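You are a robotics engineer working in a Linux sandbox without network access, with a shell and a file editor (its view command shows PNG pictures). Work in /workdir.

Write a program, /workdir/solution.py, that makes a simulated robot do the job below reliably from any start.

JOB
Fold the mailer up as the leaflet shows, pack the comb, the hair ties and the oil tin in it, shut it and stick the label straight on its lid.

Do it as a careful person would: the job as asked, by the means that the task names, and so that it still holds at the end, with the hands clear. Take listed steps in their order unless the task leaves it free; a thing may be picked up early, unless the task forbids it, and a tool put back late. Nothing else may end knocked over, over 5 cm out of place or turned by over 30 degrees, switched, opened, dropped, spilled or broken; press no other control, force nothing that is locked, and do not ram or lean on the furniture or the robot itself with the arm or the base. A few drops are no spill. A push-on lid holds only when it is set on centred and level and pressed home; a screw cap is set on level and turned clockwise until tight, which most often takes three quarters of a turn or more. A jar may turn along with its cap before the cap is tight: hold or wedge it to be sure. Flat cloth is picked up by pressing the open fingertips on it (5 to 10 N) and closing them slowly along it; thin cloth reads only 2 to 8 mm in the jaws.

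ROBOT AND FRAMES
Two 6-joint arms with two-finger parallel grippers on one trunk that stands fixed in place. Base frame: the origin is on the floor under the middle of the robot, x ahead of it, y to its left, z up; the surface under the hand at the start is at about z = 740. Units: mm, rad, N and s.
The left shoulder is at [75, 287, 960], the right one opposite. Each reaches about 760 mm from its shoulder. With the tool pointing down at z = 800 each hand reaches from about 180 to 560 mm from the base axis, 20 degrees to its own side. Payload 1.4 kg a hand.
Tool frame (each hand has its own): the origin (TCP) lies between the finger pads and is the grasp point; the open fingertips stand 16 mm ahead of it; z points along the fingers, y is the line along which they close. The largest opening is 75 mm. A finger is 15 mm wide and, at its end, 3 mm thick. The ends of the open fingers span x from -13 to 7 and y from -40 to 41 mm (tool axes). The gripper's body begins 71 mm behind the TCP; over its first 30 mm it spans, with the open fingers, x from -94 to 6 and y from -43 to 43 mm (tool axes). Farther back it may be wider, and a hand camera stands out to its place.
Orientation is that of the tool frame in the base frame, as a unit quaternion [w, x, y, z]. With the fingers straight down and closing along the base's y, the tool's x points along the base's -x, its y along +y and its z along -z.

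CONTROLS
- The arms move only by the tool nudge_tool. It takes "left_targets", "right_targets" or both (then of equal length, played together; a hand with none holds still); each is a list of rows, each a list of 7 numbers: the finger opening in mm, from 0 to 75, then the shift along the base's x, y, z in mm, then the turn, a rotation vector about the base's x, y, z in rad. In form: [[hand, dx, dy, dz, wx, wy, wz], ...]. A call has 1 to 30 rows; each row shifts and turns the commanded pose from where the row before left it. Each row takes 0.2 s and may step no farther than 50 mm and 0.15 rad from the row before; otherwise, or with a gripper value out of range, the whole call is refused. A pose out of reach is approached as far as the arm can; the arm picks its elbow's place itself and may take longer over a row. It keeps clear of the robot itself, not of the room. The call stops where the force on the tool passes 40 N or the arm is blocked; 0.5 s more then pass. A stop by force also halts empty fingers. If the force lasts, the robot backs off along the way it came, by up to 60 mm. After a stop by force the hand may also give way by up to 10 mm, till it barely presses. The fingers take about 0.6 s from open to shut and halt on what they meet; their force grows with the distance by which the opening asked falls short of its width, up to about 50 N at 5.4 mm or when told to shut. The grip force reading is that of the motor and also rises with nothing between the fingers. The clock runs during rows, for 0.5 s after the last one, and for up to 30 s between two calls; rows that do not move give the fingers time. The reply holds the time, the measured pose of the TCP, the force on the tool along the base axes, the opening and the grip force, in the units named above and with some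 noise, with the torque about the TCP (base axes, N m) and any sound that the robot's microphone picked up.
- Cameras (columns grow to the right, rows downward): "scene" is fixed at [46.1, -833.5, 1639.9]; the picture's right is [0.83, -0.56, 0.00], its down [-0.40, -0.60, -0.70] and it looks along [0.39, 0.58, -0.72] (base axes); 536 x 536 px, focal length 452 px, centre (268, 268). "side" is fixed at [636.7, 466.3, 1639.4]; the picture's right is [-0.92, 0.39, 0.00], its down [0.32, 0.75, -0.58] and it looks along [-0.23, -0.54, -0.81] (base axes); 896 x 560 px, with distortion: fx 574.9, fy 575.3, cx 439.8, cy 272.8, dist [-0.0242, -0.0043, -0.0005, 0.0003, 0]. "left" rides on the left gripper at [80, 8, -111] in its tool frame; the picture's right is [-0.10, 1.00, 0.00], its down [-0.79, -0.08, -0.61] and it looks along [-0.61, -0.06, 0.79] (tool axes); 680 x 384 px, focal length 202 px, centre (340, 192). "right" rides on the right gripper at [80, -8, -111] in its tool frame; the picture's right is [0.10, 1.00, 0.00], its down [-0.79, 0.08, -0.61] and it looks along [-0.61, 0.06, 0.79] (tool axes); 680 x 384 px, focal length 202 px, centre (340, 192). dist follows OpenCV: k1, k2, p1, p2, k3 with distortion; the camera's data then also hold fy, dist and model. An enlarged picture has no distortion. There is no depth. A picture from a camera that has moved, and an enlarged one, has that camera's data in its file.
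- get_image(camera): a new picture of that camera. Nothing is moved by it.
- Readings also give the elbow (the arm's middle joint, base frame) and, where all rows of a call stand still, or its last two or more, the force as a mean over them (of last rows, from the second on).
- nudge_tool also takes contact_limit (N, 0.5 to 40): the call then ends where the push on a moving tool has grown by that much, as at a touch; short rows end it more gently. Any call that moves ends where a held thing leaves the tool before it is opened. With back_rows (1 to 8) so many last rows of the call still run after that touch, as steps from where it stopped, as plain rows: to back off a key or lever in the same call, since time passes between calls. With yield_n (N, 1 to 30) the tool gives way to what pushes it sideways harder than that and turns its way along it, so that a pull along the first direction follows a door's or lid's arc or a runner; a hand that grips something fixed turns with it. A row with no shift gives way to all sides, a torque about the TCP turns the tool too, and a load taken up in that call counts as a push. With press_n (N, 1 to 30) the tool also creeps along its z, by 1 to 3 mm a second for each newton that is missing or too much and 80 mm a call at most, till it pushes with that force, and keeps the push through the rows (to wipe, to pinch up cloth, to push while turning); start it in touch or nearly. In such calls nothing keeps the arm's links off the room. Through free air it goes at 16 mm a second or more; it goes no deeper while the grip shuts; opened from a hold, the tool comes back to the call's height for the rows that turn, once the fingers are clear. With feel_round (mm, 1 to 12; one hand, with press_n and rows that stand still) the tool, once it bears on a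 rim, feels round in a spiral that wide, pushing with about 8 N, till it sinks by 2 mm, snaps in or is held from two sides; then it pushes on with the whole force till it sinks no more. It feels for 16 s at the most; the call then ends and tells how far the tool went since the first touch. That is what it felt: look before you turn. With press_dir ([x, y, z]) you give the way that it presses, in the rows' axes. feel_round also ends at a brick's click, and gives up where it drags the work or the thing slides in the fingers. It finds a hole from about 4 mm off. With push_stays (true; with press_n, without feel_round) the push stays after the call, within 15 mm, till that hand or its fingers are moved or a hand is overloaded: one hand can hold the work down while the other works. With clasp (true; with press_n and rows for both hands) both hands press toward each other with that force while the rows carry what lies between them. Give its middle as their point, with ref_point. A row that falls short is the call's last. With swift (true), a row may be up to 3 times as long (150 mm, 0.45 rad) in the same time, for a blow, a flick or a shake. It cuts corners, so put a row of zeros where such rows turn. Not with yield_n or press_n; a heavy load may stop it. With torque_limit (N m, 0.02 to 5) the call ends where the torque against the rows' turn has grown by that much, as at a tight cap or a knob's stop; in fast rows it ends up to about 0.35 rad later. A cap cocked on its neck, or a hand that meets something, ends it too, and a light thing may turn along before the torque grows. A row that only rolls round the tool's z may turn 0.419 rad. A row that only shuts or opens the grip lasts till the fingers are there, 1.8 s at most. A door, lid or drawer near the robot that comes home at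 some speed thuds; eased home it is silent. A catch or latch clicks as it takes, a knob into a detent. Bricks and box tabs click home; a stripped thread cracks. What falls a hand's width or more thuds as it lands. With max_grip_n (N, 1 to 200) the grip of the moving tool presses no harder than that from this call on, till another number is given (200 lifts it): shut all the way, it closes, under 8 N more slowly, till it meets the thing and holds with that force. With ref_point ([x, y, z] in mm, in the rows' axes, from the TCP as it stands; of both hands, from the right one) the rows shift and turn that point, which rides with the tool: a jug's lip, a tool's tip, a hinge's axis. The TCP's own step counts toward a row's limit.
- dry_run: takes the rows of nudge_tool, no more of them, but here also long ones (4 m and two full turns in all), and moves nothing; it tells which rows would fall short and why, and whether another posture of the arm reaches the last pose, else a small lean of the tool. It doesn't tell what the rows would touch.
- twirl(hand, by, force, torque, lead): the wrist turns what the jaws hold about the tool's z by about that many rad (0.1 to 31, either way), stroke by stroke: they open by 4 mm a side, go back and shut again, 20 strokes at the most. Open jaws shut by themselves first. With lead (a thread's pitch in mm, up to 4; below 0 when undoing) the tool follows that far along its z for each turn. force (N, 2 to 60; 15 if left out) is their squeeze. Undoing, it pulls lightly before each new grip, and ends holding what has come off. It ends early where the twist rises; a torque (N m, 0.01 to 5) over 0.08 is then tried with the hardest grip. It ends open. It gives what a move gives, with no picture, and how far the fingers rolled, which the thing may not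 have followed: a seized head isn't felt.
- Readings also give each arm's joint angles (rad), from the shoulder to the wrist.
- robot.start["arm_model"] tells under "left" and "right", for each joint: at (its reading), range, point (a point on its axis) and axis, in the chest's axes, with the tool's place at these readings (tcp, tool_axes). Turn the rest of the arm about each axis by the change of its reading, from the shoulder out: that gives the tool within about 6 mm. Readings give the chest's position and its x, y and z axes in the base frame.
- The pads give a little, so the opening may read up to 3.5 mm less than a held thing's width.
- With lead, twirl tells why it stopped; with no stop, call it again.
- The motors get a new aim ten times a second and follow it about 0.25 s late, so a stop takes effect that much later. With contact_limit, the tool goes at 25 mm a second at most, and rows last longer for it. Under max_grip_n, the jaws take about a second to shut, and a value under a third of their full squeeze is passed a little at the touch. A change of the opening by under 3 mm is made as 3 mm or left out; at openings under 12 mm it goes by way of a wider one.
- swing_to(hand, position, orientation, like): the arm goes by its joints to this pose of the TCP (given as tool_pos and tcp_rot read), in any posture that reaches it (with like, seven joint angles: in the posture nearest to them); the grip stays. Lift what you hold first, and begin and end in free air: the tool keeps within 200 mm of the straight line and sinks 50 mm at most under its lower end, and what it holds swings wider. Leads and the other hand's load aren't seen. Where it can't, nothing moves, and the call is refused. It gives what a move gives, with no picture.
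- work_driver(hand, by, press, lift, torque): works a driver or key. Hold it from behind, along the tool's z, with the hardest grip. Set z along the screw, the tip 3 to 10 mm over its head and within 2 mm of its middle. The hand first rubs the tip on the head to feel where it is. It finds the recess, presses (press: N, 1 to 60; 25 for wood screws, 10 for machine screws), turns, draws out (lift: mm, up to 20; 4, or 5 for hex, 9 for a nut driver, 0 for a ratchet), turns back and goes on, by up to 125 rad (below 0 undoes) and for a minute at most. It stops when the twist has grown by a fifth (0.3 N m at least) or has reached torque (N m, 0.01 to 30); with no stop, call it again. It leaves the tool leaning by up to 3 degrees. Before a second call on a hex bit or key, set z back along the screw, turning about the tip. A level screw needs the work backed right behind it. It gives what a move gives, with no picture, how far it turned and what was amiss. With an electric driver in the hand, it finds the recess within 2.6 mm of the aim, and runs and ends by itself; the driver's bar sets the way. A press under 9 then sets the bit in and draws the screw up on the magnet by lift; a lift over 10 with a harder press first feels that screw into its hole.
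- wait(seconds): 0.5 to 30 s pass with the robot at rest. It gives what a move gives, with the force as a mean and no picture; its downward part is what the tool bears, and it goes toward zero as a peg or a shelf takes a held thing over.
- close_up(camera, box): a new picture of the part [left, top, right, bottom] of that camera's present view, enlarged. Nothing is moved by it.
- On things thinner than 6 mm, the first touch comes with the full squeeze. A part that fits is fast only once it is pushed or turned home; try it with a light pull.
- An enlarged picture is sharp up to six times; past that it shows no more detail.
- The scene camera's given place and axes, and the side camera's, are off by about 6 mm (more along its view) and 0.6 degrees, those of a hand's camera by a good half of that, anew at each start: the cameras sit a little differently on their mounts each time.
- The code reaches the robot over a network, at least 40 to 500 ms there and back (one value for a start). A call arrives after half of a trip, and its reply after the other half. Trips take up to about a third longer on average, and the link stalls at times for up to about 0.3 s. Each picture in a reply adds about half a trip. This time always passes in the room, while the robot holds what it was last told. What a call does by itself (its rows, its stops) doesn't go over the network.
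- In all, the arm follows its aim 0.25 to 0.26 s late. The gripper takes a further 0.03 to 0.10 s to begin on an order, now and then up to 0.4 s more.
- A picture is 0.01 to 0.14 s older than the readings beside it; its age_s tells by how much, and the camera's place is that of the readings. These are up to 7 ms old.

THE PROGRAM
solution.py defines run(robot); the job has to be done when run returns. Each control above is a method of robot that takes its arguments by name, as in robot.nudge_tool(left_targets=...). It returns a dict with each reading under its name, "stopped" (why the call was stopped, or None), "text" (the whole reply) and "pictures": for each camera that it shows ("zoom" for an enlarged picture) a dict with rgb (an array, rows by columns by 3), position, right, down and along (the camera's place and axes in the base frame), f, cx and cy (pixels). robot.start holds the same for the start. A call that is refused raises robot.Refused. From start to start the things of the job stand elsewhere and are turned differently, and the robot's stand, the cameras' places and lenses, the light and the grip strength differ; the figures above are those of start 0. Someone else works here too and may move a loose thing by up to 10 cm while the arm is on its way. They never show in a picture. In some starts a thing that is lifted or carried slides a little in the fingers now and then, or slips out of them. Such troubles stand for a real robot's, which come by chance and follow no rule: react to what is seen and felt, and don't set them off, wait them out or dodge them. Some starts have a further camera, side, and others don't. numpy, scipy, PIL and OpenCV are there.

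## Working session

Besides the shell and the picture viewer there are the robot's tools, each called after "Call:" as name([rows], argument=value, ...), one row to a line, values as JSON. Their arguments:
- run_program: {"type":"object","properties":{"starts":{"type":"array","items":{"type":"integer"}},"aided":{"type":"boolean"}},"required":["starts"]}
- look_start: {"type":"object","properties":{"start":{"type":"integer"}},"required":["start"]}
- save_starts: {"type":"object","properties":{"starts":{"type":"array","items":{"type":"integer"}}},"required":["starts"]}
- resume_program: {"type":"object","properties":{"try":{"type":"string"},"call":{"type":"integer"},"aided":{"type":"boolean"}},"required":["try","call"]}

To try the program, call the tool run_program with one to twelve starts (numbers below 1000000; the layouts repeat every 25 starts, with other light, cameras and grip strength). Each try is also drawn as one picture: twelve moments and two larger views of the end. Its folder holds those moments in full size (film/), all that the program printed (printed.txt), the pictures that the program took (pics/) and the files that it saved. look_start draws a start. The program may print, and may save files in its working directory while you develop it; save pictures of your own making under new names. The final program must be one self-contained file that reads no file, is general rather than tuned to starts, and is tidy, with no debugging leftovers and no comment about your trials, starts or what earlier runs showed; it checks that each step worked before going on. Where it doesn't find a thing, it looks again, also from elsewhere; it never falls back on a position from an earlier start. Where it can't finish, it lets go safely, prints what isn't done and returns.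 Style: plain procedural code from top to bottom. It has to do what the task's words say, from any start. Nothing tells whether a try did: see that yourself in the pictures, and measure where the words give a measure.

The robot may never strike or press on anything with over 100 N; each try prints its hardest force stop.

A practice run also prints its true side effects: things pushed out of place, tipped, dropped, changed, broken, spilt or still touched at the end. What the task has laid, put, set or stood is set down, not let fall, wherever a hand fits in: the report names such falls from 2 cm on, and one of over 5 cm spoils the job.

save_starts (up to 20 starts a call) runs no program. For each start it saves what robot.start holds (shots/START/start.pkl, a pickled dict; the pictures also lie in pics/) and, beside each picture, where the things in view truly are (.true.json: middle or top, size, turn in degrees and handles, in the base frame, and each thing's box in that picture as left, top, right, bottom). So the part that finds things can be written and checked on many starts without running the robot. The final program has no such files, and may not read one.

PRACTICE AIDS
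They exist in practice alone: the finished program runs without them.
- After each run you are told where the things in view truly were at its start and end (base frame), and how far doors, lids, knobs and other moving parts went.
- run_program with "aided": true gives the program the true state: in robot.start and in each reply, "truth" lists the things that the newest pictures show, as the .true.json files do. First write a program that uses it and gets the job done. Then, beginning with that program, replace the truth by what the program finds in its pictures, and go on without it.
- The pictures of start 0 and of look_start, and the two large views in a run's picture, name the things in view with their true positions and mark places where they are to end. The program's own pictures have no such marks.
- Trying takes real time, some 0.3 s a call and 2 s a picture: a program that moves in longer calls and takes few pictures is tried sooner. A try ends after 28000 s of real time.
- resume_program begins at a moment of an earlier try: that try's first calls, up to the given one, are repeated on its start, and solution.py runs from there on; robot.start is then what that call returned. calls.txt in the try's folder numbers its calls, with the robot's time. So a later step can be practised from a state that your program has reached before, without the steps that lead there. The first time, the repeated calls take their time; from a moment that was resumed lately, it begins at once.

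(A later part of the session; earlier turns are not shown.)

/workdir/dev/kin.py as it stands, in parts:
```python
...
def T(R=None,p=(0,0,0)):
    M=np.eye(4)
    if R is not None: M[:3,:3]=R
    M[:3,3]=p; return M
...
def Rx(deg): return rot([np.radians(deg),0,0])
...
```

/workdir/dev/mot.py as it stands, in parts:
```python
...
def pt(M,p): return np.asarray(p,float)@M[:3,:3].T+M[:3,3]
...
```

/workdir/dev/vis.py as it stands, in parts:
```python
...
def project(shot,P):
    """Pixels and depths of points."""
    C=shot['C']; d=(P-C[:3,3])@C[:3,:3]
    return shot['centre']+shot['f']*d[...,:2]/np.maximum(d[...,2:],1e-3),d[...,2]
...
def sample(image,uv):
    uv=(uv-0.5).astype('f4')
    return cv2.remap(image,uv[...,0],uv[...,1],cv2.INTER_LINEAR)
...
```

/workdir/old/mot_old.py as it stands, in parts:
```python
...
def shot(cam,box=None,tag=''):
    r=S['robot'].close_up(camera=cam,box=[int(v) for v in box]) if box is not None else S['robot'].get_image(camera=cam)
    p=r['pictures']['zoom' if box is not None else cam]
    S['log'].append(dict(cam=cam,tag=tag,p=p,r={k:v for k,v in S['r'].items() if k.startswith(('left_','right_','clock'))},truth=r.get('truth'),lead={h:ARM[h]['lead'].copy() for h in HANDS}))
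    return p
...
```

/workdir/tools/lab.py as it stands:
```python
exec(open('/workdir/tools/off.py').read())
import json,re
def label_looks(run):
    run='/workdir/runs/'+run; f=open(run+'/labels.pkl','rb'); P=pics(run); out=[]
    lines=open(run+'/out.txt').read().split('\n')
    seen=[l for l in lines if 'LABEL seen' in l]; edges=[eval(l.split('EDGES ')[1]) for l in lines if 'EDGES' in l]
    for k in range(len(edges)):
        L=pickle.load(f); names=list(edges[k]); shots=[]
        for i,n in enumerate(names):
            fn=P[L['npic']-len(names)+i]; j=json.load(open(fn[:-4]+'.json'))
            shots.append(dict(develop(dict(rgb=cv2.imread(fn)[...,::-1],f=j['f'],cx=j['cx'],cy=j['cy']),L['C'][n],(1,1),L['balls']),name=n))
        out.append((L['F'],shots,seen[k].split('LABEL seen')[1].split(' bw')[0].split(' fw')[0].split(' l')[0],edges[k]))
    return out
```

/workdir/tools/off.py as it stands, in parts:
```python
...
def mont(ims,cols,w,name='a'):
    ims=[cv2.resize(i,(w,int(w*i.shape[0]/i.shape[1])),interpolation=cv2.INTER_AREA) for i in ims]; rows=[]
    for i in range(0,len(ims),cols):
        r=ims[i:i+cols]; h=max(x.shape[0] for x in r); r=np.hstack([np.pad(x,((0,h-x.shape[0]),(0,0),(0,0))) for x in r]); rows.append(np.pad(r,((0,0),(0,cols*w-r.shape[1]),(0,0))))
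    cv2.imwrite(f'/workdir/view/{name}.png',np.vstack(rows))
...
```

View /workdir/view/a.png

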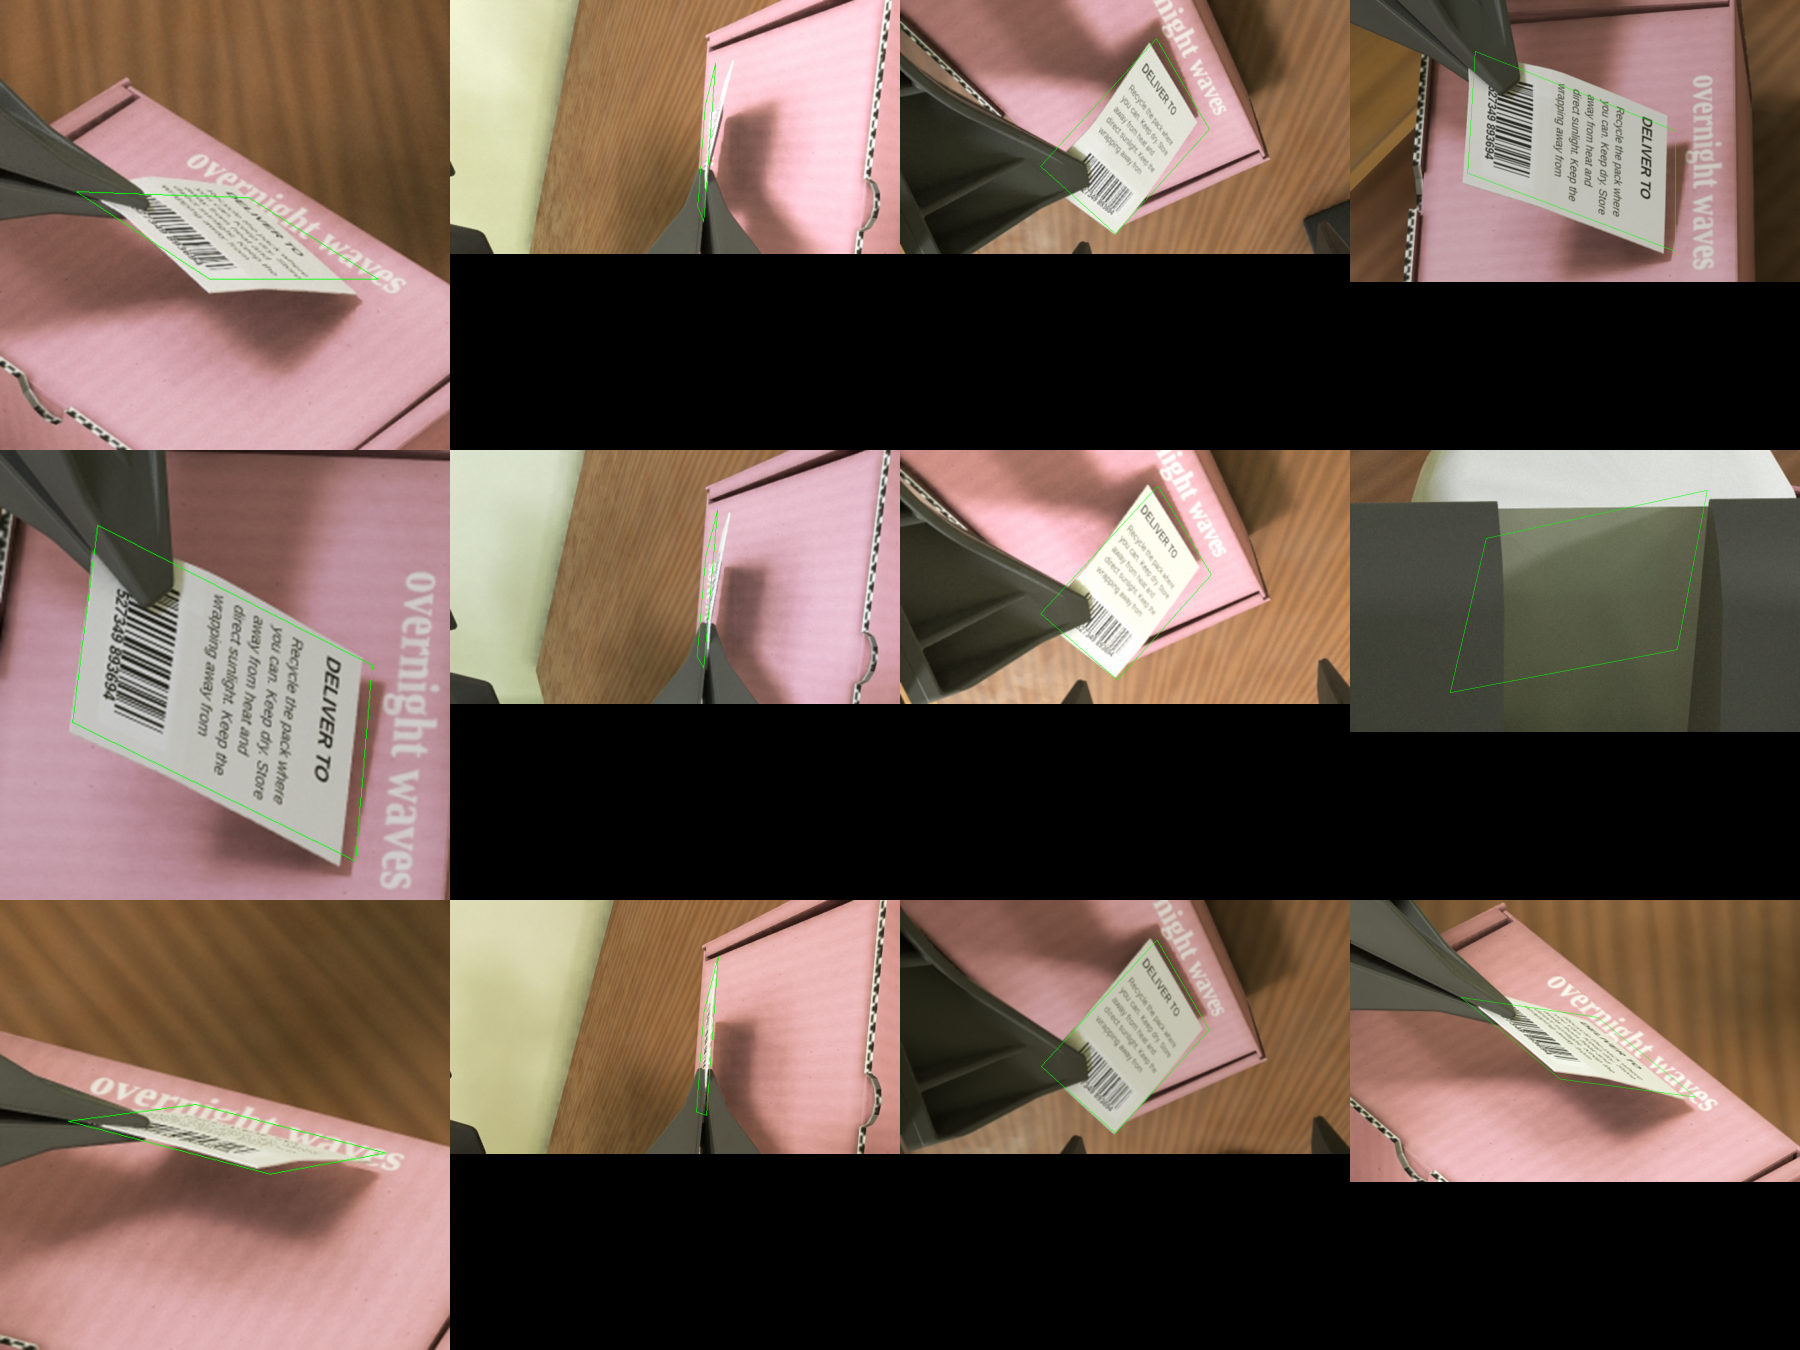

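```bash
cd /workdir && cat > /tmp/v.py <<'E'
exec(open('/workdir/tools/lab.py').read())
def label_edge(shot,level,span=(-22,22),reach=14):
    turn,shift,x=np.meshgrid(np.arange(-16,16.1,.25),np.arange(-reach,reach,.25),np.linspace(*span,23),indexing='ij')
    def paleness(out):
        points=pt(level,np.stack([x,shift+x*np.tan(np.radians(turn))+out,0*x],-1).reshape(len(x),-1,3))
        rgb=sample(shot['rgb'],project(shot,points)[0]).reshape(*x.shape,3)
        return np.clip(rgb[...,1]/(rgb[...,0]+1),.6,1.05)
    step=(paleness(-.6)-paleness(.6)).mean(-1); w=np.maximum(step-0.85*step.max(),1e-12)
    return step.max(),np.average(turn[...,0],weights=w),np.average(shift[...,0],weights=w)
ims=[]
for s in (300,301,302,303,304,305,307,308,313,322,323):
    for F,shots,t,e in label_looks('088_start%d'%s)[:-1]:
        sh={x['name']:x for x in shots}['right']
        G=F@T(Rx(-90),(0,40,0))
        a=label_edge(sh,G,(-4,28)); b=label_edge(sh,G@T(Rx(180)),(-4,28))
        v=eval(t[t.rindex('['):]); sl=float(t.split(']')[1].split()[0]); r=np.degrees(np.arcsin((v[1]-v[0]-80*np.sin(np.radians(sl)))/60/np.cos(np.radians(sl))))
        print(s,t,'|r| %.1f'%r,'low',np.round(a,2),'up',np.round(b,2),e['left'],pt(np.linalg.inv(F),sh['C'][:3,3]).round())
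    im=np.ascontiguousarray(sh['rgb'][...,::-1].astype('u1'))
    uv=project(sh,pt(G,[(x,a[2]+x*np.tan(np.radians(a[1])),0) for x in (-4,28)]))[0]
    c=uv.mean(0).astype(int); k=3
    im=cv2.resize(im[max(c[1]-110,0):c[1]+110,c[0]-50:c[0]+50],None,fx=k,fy=k); 
    for u in uv: cv2.circle(im,tuple(((u-(c[0]-50,max(c[1]-110,0)))*k).astype(int)),3,(0,255,0),-1)
    ims.append(im)
mont(ims,6,280)
E
python3 /tmp/v.py
```

```text
300  [17  3  0] 39 [815.0, 865.0] |r| -0.4 low [0.2 0.5 5.3] up [ 0.2 -0.1 -1.5] [0.25, -0.23] [ -27. -174.   10.]
301  [19  4  0] 39 [814.0, 864.0] |r| -0.4 low [ 0.2 -0.4  2.7] up [ 0.2  0.2 -0.4] [0.26, -0.0] [ -28. -182.    5.]
302  [19 -1  0] 40 [814.0, 864.0] |r| -1.8 low [ 0.2 -0.2  7. ] up [ 0.1  0.1 -2.7] [0.28, 0.65] [ -28. -177.    5.]
302  [21  2  0] 39 [812.0, 862.0] |r| -0.4 low [0.2 0.1 5.7] up [ 0.1 -3.6 -0.8] [0.28, -0.23] [ -28. -173.    4.]
303  [19  4 -1] 39 [813.0, 864.0] |r| 0.8 low [0.1 0.1 6.4] up [ 0.1  0.6 -2.8] [0.28, -1.5] [ -23. -176.    7.]
303  [17  7  1] 38 [815.0, 864.0] |r| -0.3 low [0.1 0.6 6.1] up [0.1 0.3 0.2] [0.28, -0.08] [ -21. -176.    8.]
304  [22  5  2] 39 [816.0, 870.0] |r| 4.5 low [ 0.1 -1.9  7.3] up [ 0.2  5.7 -1.4] [0.24, 0.5] [ -31. -182.    9.]
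304  [17  4  2] 40 [812.0, 867.0] |r| 4.5 low [ 0.1 -5.4  7.2] up [ 0.2  4.  -3.2] [0.24, 0.24] [ -38. -181.    9.]
305  [21 -2 -4] 39 [814.0, 866.0] |r| 2.0 low [0.2 5.5 6.9] up [ 0.1 -5.8 -3.9] [0.24, -3.41] [ -27. -184.    6.]
305  [17  4 -1] 39 [812.0, 865.0] |r| 3.3 low [0.1 3.4 6.7] up [ 0.1 -0.7 -3. ] [0.26, -0.22] [ -21. -178.    9.]
305  [19  2 -1] 40 [811.0, 865.0] |r| 3.2 low [0.2 5.2 7.2] up [ 0.1 -5.7 -4.3] [0.25, -0.0] [ -18. -181.    8.]
307  [18  0 -2] 39 [817.0, 867.0] |r| -0.4 low [0.1 1.2 7.7] up [ 0.1  0.7 -1. ] [0.26, -2.77] [ -25. -167.   10.]
307  [16  4  0] 39 [813.0, 864.0] |r| 0.8 low [0.2 1.3 8.5] up [ 0.1  0.7 -1.5] [0.29, 0.03] [ -19. -164.    9.]
308  [16  5  0] 38 [818.0, 866.0] |r| -1.5 low [0.1 0.5 8. ] up [ 0.2 -0.5 -0.9] [0.27, -0.64] [ -27. -177.    8.]
313  [21  5  0] 39 [810.0, 861.0] |r| 0.8 low [0.2 0.9 7. ] up [ 0.1  0.2 -1.4] [0.27, -0.17] [  33. -179.    6.]
313  [22  3  0] 38 [814.0, 864.0] |r| 0.9 low [0.2 0.5 5.4] up [ 0.2  0.2 -1.9] [0.27, -0.37] [  31. -181.    6.]
313  [17  3  0] 39 [814.0, 864.0] |r| -0.4 low [0.2 0.8 5.7] up [ 0.1  1.5 -2.1] [0.28, 0.04] [  29. -182.    6.]
322  [22  1  0] 39 [819.0, 869.0] |r| -0.4 low [ 0.1 -3.4  6.1] up [ 0.1  0.8 -0.4] [0.28, -0.81] [ -30. -172.    9.]
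322  [19  4  1] 39 [816.0, 865.0] |r| -1.7 low [ 0.1 -1.6  5.5] up [ 0.1  0.2 -1.1] [0.28, 0.48] [ -27. -169.    9.]
323  [19  2 -4] 39 [813.0, 866.0] |r| 3.3 low [0.1 5.6 6.7] up [ 0.1 -0.3 -3.5] [0.26, -3.64] [ -28. -177.    7.]
323  [17  3 -2] 40 [811.0, 867.0] |r| 5.7 low [0.2 9.7 5.3] up [ 0.1 -1.1 -2.8] [0.26, -1.22] [ -18. -178.    9.]
323  [19  1 -1] 40 [811.0, 868.0] |r| 7.0 low [0.2 9.6 5.7] up [ 0.1 -0.9 -3. ] [0.25, 0.1] [ -14. -180.    8.]
```

View /workdir/view/a.png

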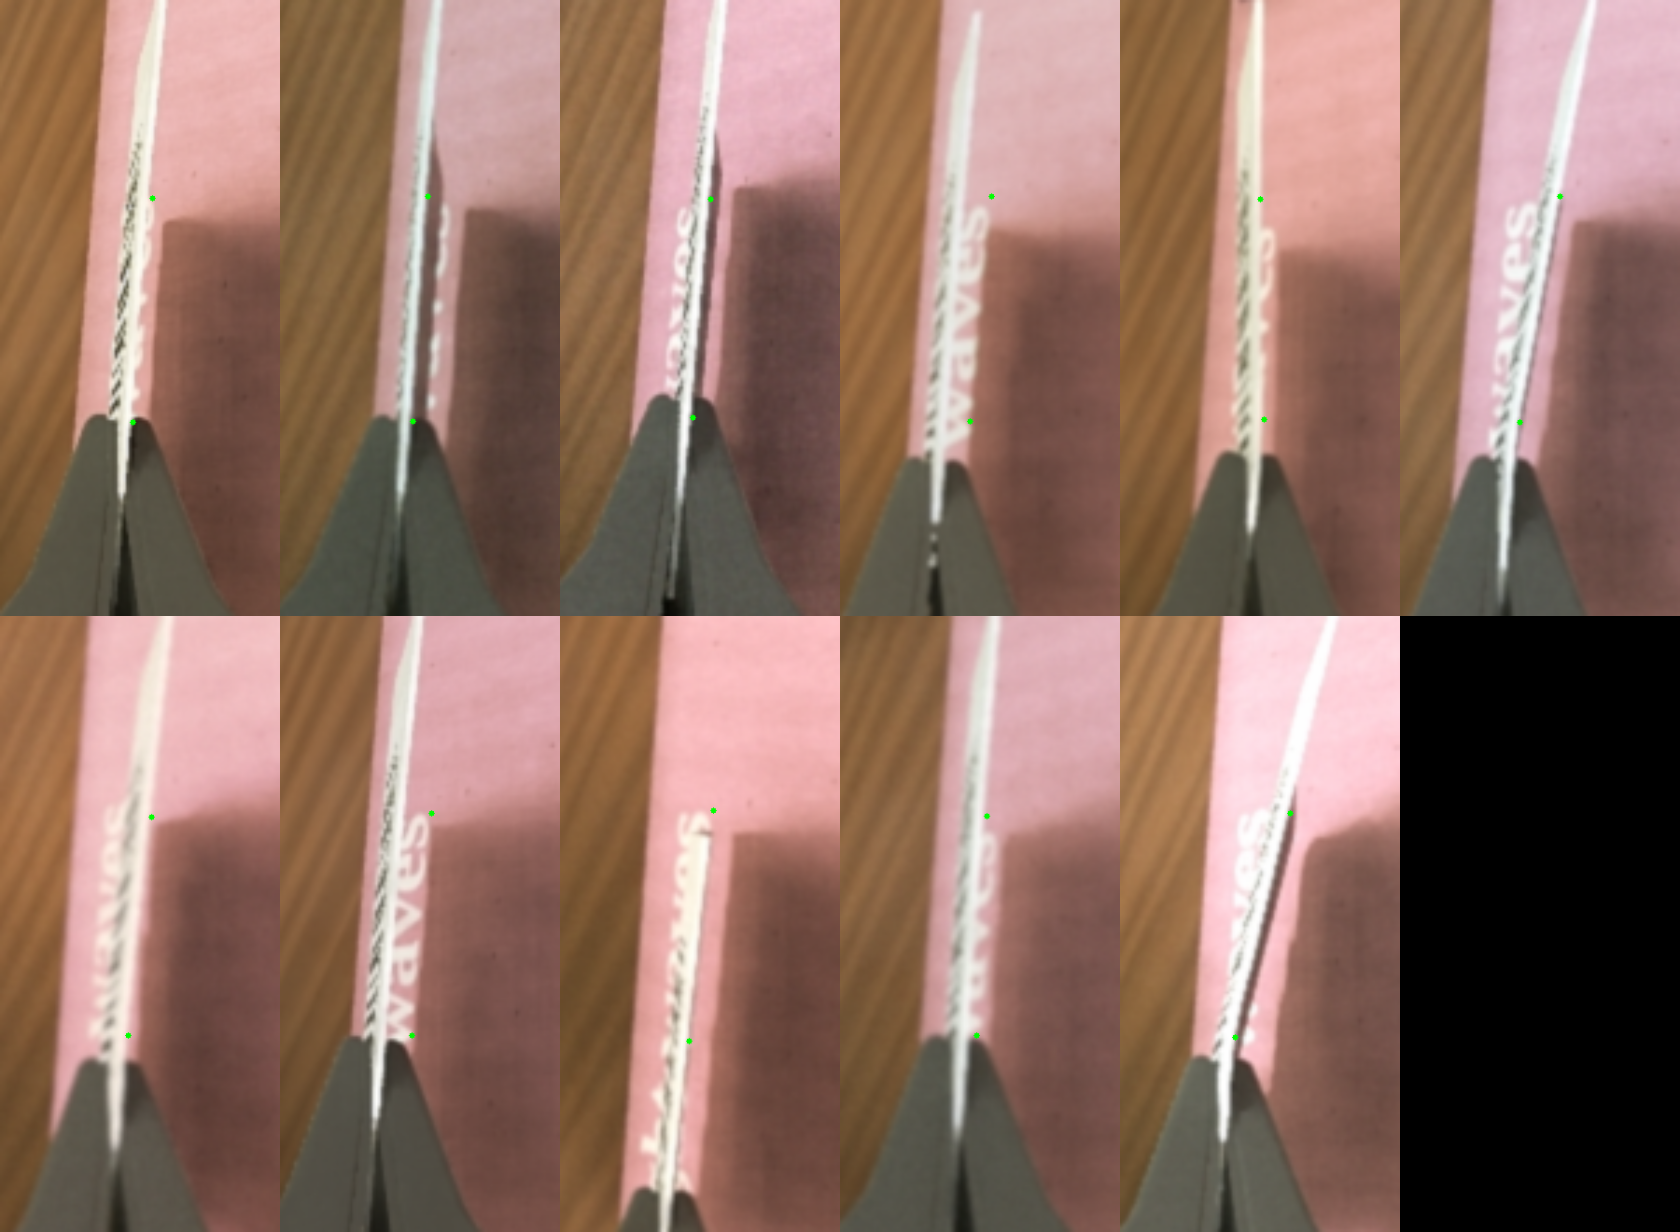

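```bash
cd /workdir && cat > /tmp/v.py <<'E'
exec(open('/workdir/tools/lab.py').read())
def label_edge(shot,level,span=(-22,22),reach=14):
    turn,shift,x=np.meshgrid(np.arange(-16,16.1,.25),np.arange(-reach,reach,.25),np.linspace(*span,23),indexing='ij')
    def paleness(out):
        points=pt(level,np.stack([x,shift+x*np.tan(np.radians(turn))+out,0*x],-1).reshape(len(x),-1,3))
        rgb=sample(shot['rgb'],project(shot,points)[0]).reshape(*x.shape,3)
        return np.clip(rgb[...,1]/(rgb[...,0]+1),.6,1.05)
    step=(paleness(-.6)-paleness(.6)).mean(-1); w=np.maximum(step-0.85*step.max(),1e-12)
    return step.max(),np.average(turn[...,0],weights=w),np.average(shift[...,0],weights=w)
np.set_printoptions(precision=2)
for s in (300,301,302,303,304,305,307,308,313,322,323):
    for F,shots,t,e in label_looks('088_start%d'%s)[:-1]:
        sh={x['name']:x for x in shots}['right']
        G=F@T(Rx(-90),(0,-40,0))
        a=label_edge(sh,G,(2,26)); b=label_edge(sh,G,(-4,27))
        print(s,t,'low',np.round(a,2),np.round(b,2),e['left'])
E
python3 /tmp/v.py
```

```text
300  [17  3  0] 39 [815.0, 865.0] low [ 0.2   0.35 -0.53] [ 0.21  0.54 -0.55] [0.25, -0.23]
301  [19  4  0] 39 [814.0, 864.0] low [ 0.24  0.2  -0.2 ] [ 0.24  0.14 -0.17] [0.26, -0.0]
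302  [19 -1  0] 40 [814.0, 864.0] low [0.22 0.16 2.58] [0.22 0.1  2.61] [0.28, 0.65]
302  [21  2  0] 39 [812.0, 862.0] low [0.24 0.74 1.78] [0.24 0.66 1.81] [0.28, -0.23]
303  [19  4 -1] 39 [813.0, 864.0] low [ 0.16 -1.2   1.58] [ 0.16 -1.22  1.62] [0.28, -1.5]
303  [17  7  1] 38 [815.0, 864.0] low [ 0.13  0.63 -1.43] [ 0.12 -0.37 -1.07] [0.28, -0.08]
304  [22  5  2] 39 [816.0, 870.0] low [ 0.21 -4.26 -1.27] [ 0.2  -4.23 -1.27] [0.24, 0.5]
304  [17  4  2] 40 [812.0, 867.0] low [ 0.19 -3.38 -0.13] [ 0.17 -3.63 -0.06] [0.24, 0.24]
305  [21 -2 -4] 39 [814.0, 866.0] low [0.2  5.87 3.16] [0.2  5.88 3.16] [0.24, -3.41]
305  [17  4 -1] 39 [812.0, 865.0] low [0.19 6.12 1.13] [0.18 5.65 1.3 ] [0.26, -0.22]
305  [19  2 -1] 40 [811.0, 865.0] low [0.21 5.65 2.13] [0.21 5.67 2.15] [0.25, -0.0]
307  [18  0 -2] 39 [817.0, 867.0] low [0.16 1.98 1.03] [0.16 1.86 1.08] [0.26, -2.77]
307  [16  4  0] 39 [813.0, 864.0] low [0.18 1.29 1.95] [0.19 1.33 1.96] [0.29, 0.03]
308  [16  5  0] 38 [818.0, 866.0] low [ 0.2   1.53 -0.32] [ 0.18  1.36 -0.24] [0.27, -0.64]
313  [21  5  0] 39 [810.0, 861.0] low [0.28 0.79 2.19] [0.26 0.64 2.24] [0.27, -0.17]
313  [22  3  0] 38 [814.0, 864.0] low [0.22 0.98 0.9 ] [0.21 0.55 1.03] [0.27, -0.37]
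313  [17  3  0] 39 [814.0, 864.0] low [0.24 0.8  1.38] [0.24 0.65 1.42] [0.28, 0.04]
322  [22  1  0] 39 [819.0, 869.0] low [ 0.21  0.63 -1.52] [ 0.18  0.39 -1.43] [0.28, -0.81]
322  [19  4  1] 39 [816.0, 865.0] low [ 0.19  0.69 -1.06] [ 0.18  0.26 -0.91] [0.28, 0.48]
323  [19  2 -4] 39 [813.0, 866.0] low [0.19 7.71 2.5 ] [0.19 7.64 2.54] [0.26, -3.64]
323  [17  3 -2] 40 [811.0, 867.0] low [0.21 9.99 1.01] [ 0.22 10.02  1.01] [0.26, -1.22]
323  [19  1 -1] 40 [811.0, 868.0] low [0.22 9.83 1.51] [0.23 9.8  1.51] [0.25, 0.1]
```

```bash
cd /workdir && cat dev/j1.py dev/j3.py dev/main.py dev/cal.py; cat tools/mk.sh tools/mock.py
```

```text
GOODS={'comb':(560,(0,3),0),'hair ties':(340,(30,-13),5),'oil tin':(440,(-42,-14),6)}
def footprint(name,F):
    """Points that fill a thing's outline on the table."""
    length,breadth,_=SIZES[name]; grid=np.mgrid[-1:1:9j,-1:1:5j].reshape(2,-1).T
    if name=='oil tin': grid=grid/np.maximum(np.linalg.norm(grid,axis=1,keepdims=True),1)
    return pt(F,np.c_[grid*(length,breadth)/2,0*grid[:,0]])[:,:2]
def elbow_room(name,F):
    """How far a thing at F would lie from the other goods and from the mailer."""
    others=[footprint(other,G) for other,G in S['goods'].items() if other!=name]
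    card=[pt(M,np.c_[RIM,0*RIM_PANEL][RIM_PANEL==k])[:,:2] for k,M in enumerate(panel_frames(S['B'],S['bends']))]
    return cdist(footprint(name,F),np.vstack(others+card)).min()
def radial(h,F): return heading(F[:3,3]-ARM[h]['pt'][0])
def round_thing(F,tilt,z=7,w=75): return hand(F,(2,0,z),lean(0,tilt),toward(180),w)
def grasp(name,F,tilts):
    """The thing's frame, turned away from the left arm, and the first of these tilts at which that arm can take it; or None."""
    if name=='oil tin': F=station(*F[:2,3],radial('left',F))
    elif F[:3,0]@toward(radial('left',F))<0: F=F@T(Rz(180))
    return next(((F,tilt) for tilt in tilts if reachable('left',round_thing(F,tilt),round_thing(F,tilt,80))),None)
def holds_thing(name): return abs(width('left')-SIZES[name][1]+1.5)<6
def take_up(name,tilts):
    """Lifts one of the goods a little with the left hand. Gives its frame and the hand's tilt, or None if it is out of reach."""
    for _ in range(8):
        plan=grasp(name,S['goods'][name],tilts)
        if plan is None: return None
        swing(3,left=round_thing(*plan,80)); S['goods'][name]=find(name,plan[0]); closer=grasp(name,S['goods'][name],plan[1:])
        if closer is None or np.any(A(offset(plan[0],closer[0]))>15) or gap(here('left'),round_thing(*plan,80)['G'])[0]>30: continue
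        move(12,3,left=[round_thing(*closer,45),round_thing(*closer)]); trim('left')
        if pt(here('left'),TIP)[2]<TABLE+13: grip('left',0,15,6)
        rep('got '+name,'left')
        if holds_thing(name): rise(30,10,'left')
        if holds_thing(name): return closer
        grip('left',75); rise(80,20,'left'); S['goods'][name]=find(name,closer[0])
    raise RuntimeError(f'the {name} will not stay in the hand')
TILTS=(22,10,32,0,40,-15)
def draw_in(name):
    """Draws a thing that lies too far off nearer: with a fingertip behind it, or else by its near end."""
    F=S['goods'][name]; az=radial('left',F); length,breadth,_=SIZES[name]
    if name=='oil tin': F=station(*F[:2,3],az)
    turn=90*round((az-heading(F[:3,0]))/90); F=F@T(Rz(turn)); half=(breadth if turn%180 else length)/2
    def hook(F,tilt,z=6,out=0): return hand(WORLD,pt(F,(half+18+out,0,z-TABLE)),lean(az,tilt),toward(az+90))
    def nip(F,tilt,z=6,out=0): return round_thing(F@T(None,(9-half,0,0)),tilt,z+3,None)
    ways=[(hook,tilt) for tilt in (25,38,45,52,58)]+[(nip,tilt) for tilt in (40,45,48,50) if turn%180==0]
    reach,tilt=next(((reach,tilt) for reach,tilt in ways if reachable('left',reach(F,tilt),reach(F,tilt,60))),(None,None))
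    insist(reach,f'the {name} is out of reach')
    def fine(F1): return min(elbow_room(name,between(F,F1,t)) for t in (.3,.6,1))>min(12,elbow_room(name,F)-3)
    ends=[T(None,toward((az+radial('left',F@T(None,(400,0,0))))/2+180+turn)*far)@F for far in (50,80,110,140,170) for turn in (0,-20,20,-40,40)]
    F1=next((F1 for F1 in ends if fine(F1) and grasp(name,T(None,toward(az)*20)@F1,(32,22))),ends[10])
    swing(3,left=dict(reach(F,tilt,60),w=0 if reach is hook else 75)); S['goods'][name]=find(name,F)
    if offset(F,S['goods'][name])[0]>8: return
    move(8,2,left=[reach(F,tilt,25),reach(F,tilt)]); grip('left',0,15,4); rep('draw %d'%offset(F,F1)[0],'left')
    move(8,2,left=[reach(between(F,F1,t),tilt,6,-10) for t in (0.3,1)]); rep('drawn','left')
    if reach is nip: grip('left',75,200,2)
    move(12,0,left=[reach(F1,tilt,14),reach(F1,tilt,70)]); S['goods'][name]=find(name,F1)
def parked(name):
    F=S['goods'][name]
    fine=footprint(name,F)[:,1].min()>385 and elbow_room(name,F)>14 and grasp(name,F,TILTS[:1])
    return bool(fine) and abs(F[0,3]-GOODS[name][0])<abs(berth(name,TILTS[0])[0,3]-GOODS[name][0])+45
def berth(name,tilt):
    """A free place for a thing, to the left of the work."""
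    places=[station(x,y,yaw) for x in range(315,630,15) for y in (430,455,480) for yaw in (10,35,60)]
    places.sort(key=lambda F:abs(F[0,3]-GOODS[name][0])+2*abs(F[1,3]-450)+heading(F[:3,0]))
    for F in places:
        if footprint(name,F)[:,1].min()>395 and elbow_room(name,F)>24 and grasp(name,F,(tilt,)) and grasp(name,F,TILTS[:1]): return F
    raise RuntimeError(f'there is no room to put the {name} aside')
def put_aside(name,F,tilt):
    """Carries the thing in the left hand low over the table to a free place."""
    F1=S['goods'][name]=berth(name,tilt)
    move(20,0,left=round_thing(F1,tilt,37,0))
    if not holds_thing(name): grip('left',75); rise(60,20,'left'); S['goods'][name]=find(name); return
    move(8,2,left=round_thing(F1,tilt,6,0)); rep('set '+name,'left'); grip('left',75,200,2); rise(75,25,'left'); S['goods'][name]=find(name,F1)
def park(name):
    for _ in range(6):
        if parked(name): return
        plan=take_up(name,TILTS)
        if plan: put_aside(name,*plan)
        else: draw_in(name)
    insist(parked(name),f'the {name} is in the way')
def clear_table():
    """Puts the goods aside, within the left hand's reach."""
    tilts={name:(grasp(name,F,TILTS) or (F,90))[1] for name,F in S['goods'].items()}
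    for name in sorted(GOODS,key=lambda name:(tilts[name],-S['goods'][name][1,3])): park(name)
HOLDS=[(s*x,y) for s in (1,-1) for x,y in ((110,20),(110,-20),(195,0),(120,90),(120,-90),(55,180))]+[(0,-90),(0,20),(0,140),(0,215)]
def on_blank(h,B,p,z,push=(0,0,0)): return hand(WORLD,pt(B,(*p,z-TABLE)),lean(90*SIDE[h],15),toward(180+60*SIDE[h]),0,push=push)
def plan_slide(B,B1):
    """A point on the blank for each hand, by which they can slide it from B to B1; or None."""
    path=[between(B,B1,t) for t in np.linspace(0,1,6)]
    tracks={p:A([pt(F,(*p,0)) for F in path]) for p in HOLDS}
    def strain(h,p): return np.abs(np.linalg.norm((tracks[p]-ARM[h]['pt'][0])[:,:2],axis=1)-370).max()
    fit={h:[p for p in HOLDS if strain(h,p)<150 and reachable(h,*(on_blank(h,F,p,3) for F in (B,B1)))] for h in HANDS}
    pairs=[(a,b) for a in fit['left'] for b in fit['right'] if (tracks[a]-tracks[b])[:,1].min()>140 and math.dist(a,b)>180]
    return min((dict(zip(HANDS,pair)) for pair in pairs),key=lambda holds:sum(strain(*item) for item in holds.items()),default=None)
def off_feeder(B,B1):
    """Whether the flat blank gets from B to B1 without coming nearer to the feeder than it may."""
    def apart(F): return distance(corners(F,{}),S['blocks'][:1]).min()
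    return min(apart(between(B,B1,t)) for t in np.linspace(0.2,1,5))>min(20,apart(B)-2)
def slide(goal):
    """Slides the flat blank to a place under two fingertips, in as many stages as that takes."""
    for _ in range(9):
        B=look(free=HANDS); far,turn=offset(B,goal)
        if far<10 and turn<4: return
        stages=[T(None,(0,aside,0))@between(B,goal,share) for share in (1,.6,.4,.25,.15) for aside in (0,50)[:1+(share<1)] if share*turn<70]
        B1,holds=next(((B1,holds) for B1 in stages if off_feeder(B,B1) and (holds:=plan_slide(B,B1))),(None,None))
        insist(holds,'the blank cannot be slid into place'); say('slide',B[:2,3],heading(B[:3,0]),B1[:2,3],heading(B1[:3,0]),holds)
        def drawn(h,t):
            F,p=between(B,B1,t),holds[h]
            return on_blank(h,F,p,3,3.5*unit(pt(between(B,B1,t+.05),(*p,0))-pt(between(B,B1,t-.05),(*p,0)))-(0,0,5))
        swing(**{h:on_blank(h,B,holds[h],70) for h in HANDS})
        if offset(B,look())[0]>10: continue
        move(12,2,**{h:[on_blank(h,B,holds[h],6),on_blank(h,B,holds[h],3,(0,0,-5))] for h in HANDS})
        move(8,3,**{h:[drawn(h,t) for t in np.linspace(0,1,6)] for h in HANDS})
        move(15,0,**{h:[on_blank(h,B1,holds[h],4),on_blank(h,B1,holds[h],100)] for h in HANDS}); S['B']=B1; look(reach=18)
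    raise RuntimeError('the blank will not slide into place')
def bench(x,y,yaw):
    """A place to work on the mailer. Those for work on its right side keep away from a feeder that stands close."""
    return station(x,y+(y>0)*np.clip(S['label'][1,3]+285,0,40),yaw)
def in_mailer(F):
    x,y,_=pt(np.linalg.inv(S['B']),F[:3,3]); return abs(x)<85 and abs(y)<58
def packed(name):
    """Whether the left camera, over the mailer, sees this thing on its floor."""
    length,breadth,height=SIZES[name]; floor=pt(S['B'],np.mgrid[-88:88:2,-58:58:2,height+3:height+4][...,0].transpose(1,2,0))
    shot=snap('left',floor[[0,-1]][:,[0,-1]],20); mask=colour_masks(shot,name)[0]&(shot['arms']==0)
    if name=='oil tin': mask&=~colour_masks(shot,'hair ties')[0]
    share=sample(mask.astype('f4'),project(shot,floor)[0]).sum()*4/length/breadth; say('PACKED',name,share*100)
    return share>0.3
def set_in(name):
    """Carries the thing in the left hand into the mailer and sets it down. Tells whether it stayed in the hand so long."""
    h='left'; _,(x,y),roll=GOODS[name]; length,breadth,_=SIZES[name]
    def at(y,z,roll,w=None,push=0): return dict(hand(S['B'],(x+2,y,z),Rx(-roll)@lean(0,TILTS[0]),toward(180),push=(0,0,-push)),w=w)
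    ARM[h]['load']=[(*(TIP+Ry(TILTS[0])@A(k*(length-breadth)/2,0,0)),breadth/2) for k in (-1,1)]
    swing(2,left=at(-5,110,0)); ARM[h]['load']=[]
    if not holds_thing(name): withdraw(h); grip(h,75); look(); return False
    look(); move(12,1,left=[at(-5,80,0),at(y,40,roll)]); move(5,2,left=[at(y,12,roll),at(y,10,roll,push=2)]); rep('set',h)
    grip(h,breadth+7,200,2); move(6,1,left=at(y,32,roll))
    if name=='comb':
        move(8,3,left=at(-26,32,8,0)); move(6,1,left=at(-26,11,8)); move(5,2,left=[at(-16,11,4),at(20,11,-10)]); rep('pushed',h); move(8,0,left=at(5,25,-5))
    move(15,2,left=[at(-5,80,0),at(-5,130,0,75)])
    return packed(name)
def pack():
    """Puts the goods into the mailer, side by side."""
    bring('right',station(360,40,-42)); leave_wall('right'); withdraw('right'); look(free=('right',))
    for name,(_,place,_) in GOODS.items():
        for _ in range(4):
            if in_mailer(S['goods'][name]): break
            if not take_up(name,TILTS[:1]): park(name)
            elif set_in(name): S['goods'][name]=S['B']@T(None,(*place,0)); goods_truth(name)
            else: S['goods'][name]=find(name)
        insist(in_mailer(S['goods'][name]),f'the {name} is not in the mailer')
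UP={'front':90,'back':90}
def crease(h,name,p,z,x,top,seconds):
    """Pinches a panel of the upright lid and bends it about its crease. Tells whether it got hold of it."""
    F=mirror(S['B'],SIDE[h]); own=(name[0],SIDE[h]) if name!='flap' else name; rest=S['bends'].get(own,0)
    lid={**UP,'back':S['bends']['back'],'lid':S['bends'].get('lid',0)}
    def pinch(a,w=0,out=0): return hand(F@panel_frame(name,{**lid,name:a}),A(*p,1.5)-unit(z)*out,z,x,w)
    swing(**{h:pinch(rest,44,55)}); move(10,2,**{h:pinch(rest,44)}); got=1.2<grip(h,0,200,2)<6; rep('pinch',h)
    if got:
        lid={**UP,'lid':-1}; move(9,2,**{h:[pinch(a) for a in np.linspace(rest,top,8)[1:]]}); hold(seconds); rep('held',h)
        rest=0.58*top; move(12,1,**{h:[pinch(a) for a in np.linspace(top,rest,4)[1:]]})
    grip(h,30,200,1); move(14,0,**{h:pinch(rest,30,55)}); rep('off',h)
def flatten_wing(h):
    """Sweeps a half-bent wing round with one finger and squeezes it flat on the lid."""
    F=mirror(S['B'],SIDE[h])
    def finger(a,w,out=0,force=0):
        M=panel_frame(('wing',1),{**UP,'lid':-1,('wing',1):a})
        return hand(F,pt(M,(131,188,-1))+(out,0,0),lean(180,64),toward(0),w,(0,-1,0),M[:3,2]*force)
    first=min(55,S['bends']['wing',SIDE[h]]-3)
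    swing(**{h:finger(first,60,45)}); move(10,1,**{h:finger(first,60,8)}); rep('at',h)
    move(6,1,**{h:[finger(a,w,0,force) for a,w,force in ((70,60,1),(90,60,2),(110,58,2.5),(130,50,2.5),(145,38,2))]}); rep('swept',h)
    move(3,3,**{h:finger(162,22,0,1)}); hold(7); rep('flat',h)
    move(8,1,**{h:[finger(150,40),finger(125,54),finger(100,60),finger(85,60,10),finger(85,60,50)]}); rep('off',h)
def fold_wings():
    """Folds both wings of the lid past square, so that they go inside the walls."""
    for h,place in (('left',(365,-60,-85)),('right',(365,70,-90))):
        bring(OTHER[h],bench(*place),14); name='wing',SIDE[h]; angle=bend(name,S['bends'].get(name,0),6,h)
        for _ in range(5):
            if angle<40: crease(h,('wing',1),(125,193),(-.87,-.5,0),(0,-1,0),100,5); angle=bend(name,45,20,h)
            elif angle<92: flatten_wing(h); angle=bend(name,90,16,h)
            else: break
        insist(angle>86,f'the {h} wing will not stay folded'); leave_wall(OTHER[h])
def on_side(F,z,force=0,out=0): return hand(F,(91+out,-14,z),Rx(35)@lean(180,33),toward(-90),push=(0,0,-force))
def pin():
    """Pins the mailer with the right hand on the top of its right side."""
    swing(2,right=on_side(S['B'],110,0,10)); B=look()
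    move(8,2,right=on_side(B,76)); move(3,2,right=[on_side(B,70,1),on_side(B,68,22)]); rep('anchor','right')
def tuck_in():
    """Brings the lid down between the left hand's fingers, with the flap bent under, and presses it home."""
    h='left'; F=mirror(look(),-1)
    def span(lid,flap,b,a,over,off,force,down=0):
        bends={**UP,'lid':lid,'flap':flap}; L,M=panel_frame('lid',bends),panel_frame('flap',bends)
        rear,front=pt(L,(5,238.6-a,-over)),pt(M,(5,238.6+b,-off)); y=unit(rear-front)
        return hand(F,front,np.cross(y,(1,0,0))*.8-(.6,0,0),(1,0,0),min(75,np.linalg.norm(rear-front)),-y,M[:3,2]*force-(0,0,down))
    lid,flap=S['bends'].get('lid',0),S['bends']['flap']+2
    swing(left=shifted(span(lid,flap,38,10,22,8,0),(0,0,40))); move(10,1,left=span(lid,flap,38,10,22,4,0)); rep('at',h)
    for k in ((15,64,38,15,16,0,1.2),(26,80,38,22,12,0,2.8),(34,98,38,28,8,0,4.2),(38,113,38,30,6,0,5)): move(4,2,left=span(max(k[0],lid),max(k[1],flap),*k[2:]))
    rep('bent',h); hold(4)
    for k in ((52,114,38,30,3,0,4.6),(63,114,38,30,0,0,4.6),(72,112,38,30,-2,0,4.4),(76,102,24,30,0,14,0,1),(82,95,22,30,0,30,0,2)): move(4,2,left=span(*k)); rep('shut %d %d'%k[:2],h)
    move(8,0,right=[on_side(S['B'],70),on_side(S['B'],110,0,30)])
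    move(4,2,left=[span(90,90,30,30,0,34,0,3),span(90,90,30,30,0,34,0,12)]); hold(8); rep('home',h); lift_off(h)
def press_lid():
    """Presses a lid that stands ajar home with a fingertip."""
    def tip(lid,up=0,force=0): return hand(S['B'],pt(panel_frame('lid',{**UP,'lid':lid}),(-20,220,-up)),lean(20,25),toward(180),push=(0,0,-force))
    swing(2,left=tip(S['bends']['lid'],40)); move(5,2,left=[tip(S['bends']['lid'],3),tip(91,0,2),tip(91,0,12)]); hold(5); lift_off('left')
def shut():
    """Folds the flap and shuts the lid with it inside."""
    bring('right',station(393,-30,-55)); leave_wall('right')
    for _ in range(3):
        if S['bends'].get('lid',0)>66: press_lid()
        else:
            pin()
            for _ in range(3):
                if bend('flap',S['bends'].get('flap',0),15,'left')>40: break
                crease('left','flap',(55,274),(-.57,-.82,0),(1,-1,0),88,6); S['bends']['flap']=45
            insist(S['bends']['flap']>35,'the flap will not stay folded'); tuck_in()
        withdraw(*HANDS); S['bends'].update({'flap':90,('wing',1):94,('wing',-1):94})
        if bend('lid',78,16,*HANDS)>87: return
    raise RuntimeError('the lid will not stay shut')
def let_go():
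    """Frees whatever the hands hold or press, and takes them away."""
    for h in HANDS:
        try:
            resync(h); move(8,0,**{h:way(here(h))}); grip(h,min(75,width(h)+30),200,2)
            move(12,0,**{h:way(aim(h)@T(None,(0,0,-50)))}); withdraw(h)
        except (RuntimeError,S['robot'].Refused) as trouble: print(f'The {h} hand stays where it is: {trouble}')
def run(robot):
    steps=[('finding the things',survey),('putting the goods aside',clear_table),('the front wall',raise_front),('the back wall',raise_back),
           ('the right ears',lambda:fold_ears('right')),('the right side',lambda:roll_side('right')),('the left ears',lambda:fold_ears('left')),('the left side',lambda:roll_side('left')),
           ('packing',pack),('the wings',fold_wings),('shutting the lid',shut),('the label',stick_label)]
    steps=begin(robot,steps) #dbg
    for k,(name,step) in enumerate(steps):
        try: mark(name); step()
        except (RuntimeError,robot.Refused) as trouble:
            failed(name,trouble)
            print(f'Stopped: {trouble}. Not done: '+', '.join(name for name,_ in steps[k:])+'.'); let_go(); return
    withdraw(*HANDS); mark('end')
def seen_q(h,p):
    """The joint angles at which a hand's picture was taken."""
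    a=ARM[h]
    return ik(a,cam_T(p)@np.linalg.inv(a['cam']),a['q'],0,-0.1)[0]-PLAY*a['lead']
def sight_blank(shot,B):
    """The camera's pose over the flat blank and that pose's covariance, or None."""
    found=search_place([shot],B,{},45,8); shot=dict(shot,C=B@np.linalg.inv(found)@shot['C'])
    fit=refine([shot],B,{},{},dict(B=B,bends={},reach=1e-3),(14,9,5,3,3))
    if fit['count']>50 and fit['share']>0.6: return fit['shots'][0]['C'],fit['cover'][3:9,3:9]
def calibrate(views,B):
    """Fits the arms' errors to their cameras' views of the blank. Gives the blank's place."""
    prior=np.r_[[2.5]*6,5,5,5,.7,.7,.7,3,3,3,.35,.35,.35]; play=np.diag([.5,.5,.5,.15,.15,.15])**2
    weights=[np.linalg.cholesky(np.linalg.inv(cover+play)).T for _,_,_,cover in views]
    def misses(x):
        shift=nudged(B,*x[:3])@np.linalg.inv(B); cal=dict(left=x[3:21],right=x[21:]); out=[x[:3]/20,x[3:]/np.r_[prior,prior]]
        for (h,q,C,_),W in zip(views,weights):
            a,b=true_fk(h,q,cal[h])@mount(h,cal[h]),shift@C
            out.append(W@np.r_[a[:3,3]-b[:3,3],np.degrees(rvec(a[:3,:3]@b[:3,:3].T))])
        return np.concatenate(out)
    fit=least_squares(misses,np.r_[0,0,0,ARM['left']['cal'],ARM['right']['cal']],loss='soft_l1',f_scale=2,x_scale=np.r_[5,5,1,prior,prior],ftol=1e-4); x=fit.x
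    ARM['left']['cal'],ARM['right']['cal']=x[3:21],x[21:]
    return nudged(B,*x[:3])
cd /workdir; cat dev/kin.py dev/box.py dev/mot.py dev/vis.py dev/cal.py dev/goods.py dev/see.py dev/j1.py dev/j2.py dev/j3.py dev/j4.py dev/dbg.py dev/main.py dev/exp.py > solution.py; python3 -m py_compile solution.py
import sys,os; sys.path.insert(0,'/workdir/tools'); os.chdir('/tmp')
from common import *
exec(open('/workdir/solution.py').read())
np.set_printoptions(suppress=True,linewidth=200,precision=0)
VERB=os.environ.get('V'); W={}
PART=['tip']*10+['body']*3+['stalk']*2+['cam']+['motor']*2+['link']*7
def fresh(): W.update(j=(99,),plat=999,arm=999,link=(999,),block=(999,))
def say(*a):
    if VERB or a[0] in('IK short','route','FAILED') or os.environ.get('S') and a[0]=='slide': print('  ',*a)
def play(tracks,rest=2,**k):
    for h,t in tracks.items():
        a=ARM[h]; Q=A([x[0] for x in t]); m=np.degrees(np.minimum(Q-a['lo'],a['hi']-Q)).min(0)
        W['j']=min(W['j'],(round(m.min()),h[0],int(m.argmin())+1)); g=k.get('max_grip_n',200); who=sys._getframe(2).f_code.co_name
        a.update(q=Q[-1],qd=Q[-1],w=t[-1][1],push=t[-1][2],pivot=t[-1][3])
        if who=='take_up' and t[-1][1]==0: S['w']=SIZES[sys._getframe(2).f_locals['name']][1]
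        elif t[-1][1]>3 and h=='left': S['w']=0
        S['r'][h+'_finger_force']=10; S['r'][h+'_width']=max(t[-1][1],50 if g==13 else 2.5,S.get('w',0)*(h=='left')); S['time']+=0.2*(len(t)+rest)/len(tracks)+.7
        ld=a['load']; a['load']=[]; C,r=spheres(h,Q,a['w']); a['load']=ld; o=OTHER[h]; D,s=spheres(o,ARM[o]['q'][None],ARM[o]['w'])
        W['plat']=min(W['plat'],(distance(C,[PLATFORM])-r).min())
        if len(tracks)==1: W['arm']=min(W['arm'],((np.linalg.norm(C[:,:,None]-D[0],axis=-1)-s).min(-1)-r).min())
        for n,b in [(n,(S['B']@panel_frame(n,S['bends']),(*p[3].min(0),0),(*p[3].max(0),3))) for n,p in PANELS.items()]+[('table',(np.eye(4),(-999,-999,0),(1999,999,740)))]:
            d=(distance(C,[b])-r)[:,10:].min(0); W['link']=min(W['link'],(round(d.min()),h[0],PART[10+d.argmin()],nm(n)))
        for n,b in zip(('feeder','label','leaflet'),S['blocks']):
            d=(distance(C,[b])-r).min(0); W['block']=min(W['block'],(round(d.min()),h[0],PART[d.argmin()],n))
    return True
def rep(tag,h,*a):
    who=sys._getframe(1).f_code.co_name
    if VERB or W['j'][0]<2 or W['plat']<24 or W['arm']<8 or W['block'][0]<10 and 'label' not in who or W['link'][0]<int(os.environ.get('L',-99)):
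        print('  %-22s'%(who+':'+tag),h[0],np.degrees(ARM[h]['q']) if VERB else '','j%s plat %d arm %d link %s block %s'%(W['j'],W['plat'],W['arm'],W['link'],W['block']))
    fresh()
GOOD={('front',18):24,('front',48):54,('front',80):88,('back',35):42,('back',78):84,('flap',45):50,('lid',78):91,('flap',80):88}
def look(expected={},free=(),reach=8):
    for n,(g,_) in expected.items():
        k=n if isinstance(n,str) else n[0]; S['bends'][n]=GOOD.get((k,g),{('wing',45):56,('wing',90):101,('outer',70):90,('outer',85):90}.get((k,g),g))
    S['time']+=1.3; return S['B']
def find(name,near=None,free=()): return near if near is not None else S['goods'][name]
def hold(s): S['time']+=s
def trim(*a,**k): pass
def mark(*a): pass
def label_truth(*a): pass
def snaps(*a): return []
def see_label(F): return np.eye(4)
def to_end(): S['B']=station(393,-30,-55); S['bends']={**UP,'lid':90,'flap':90,**side_bends(1,90,90,90),**side_bends(-1,90,90,90),**{(n,s):90 for n in ('wing','front ear','back ear') for s in (1,-1)}}
def goods_truth(*a): pass
def packed(n): return True
def rp(tag,h): rep(tag,h)
_ps=press_side
def press_side(h,y): _ps(h,y); S['clicks']+=2
def init(s):
    class R: start=globals()['start'](s); Refused=KeyError
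    S.clear(); setup(R); t=truth(s); P=lambda n:station(*t[n]['centre'][:2],t[n]['yaw']); S['B']=P('mailer'); S['time']=0
    for h in HANDS: q,e=solve(h,REST[h]['G']); ARM[h].update(q=q,qd=q)
    S['goods']={n:P(n) for n in GOODS}; find_feeder(P('label')); fresh()
if __name__=='__main__':
    names=sys.argv[1].split(';' if ';' in sys.argv[1] else ',')
    for s in map(int,sys.argv[2:]):
        init(s); t0=time.process_time(); print('layout',s)
        try:
            for n in names: eval(n if '(' in n else n+'()')
        except RuntimeError as e: print('  FAILED',e,[f.name for f in traceback.extract_tb(e.__traceback__)][1:])
        if VERB or os.environ.get('S'): print('  cpu %.0f time %.0f'%(time.process_time()-t0,S['time']),[np.r_[F[:2,3],heading(F[:3,0])] for F in S['goods'].values()])
```

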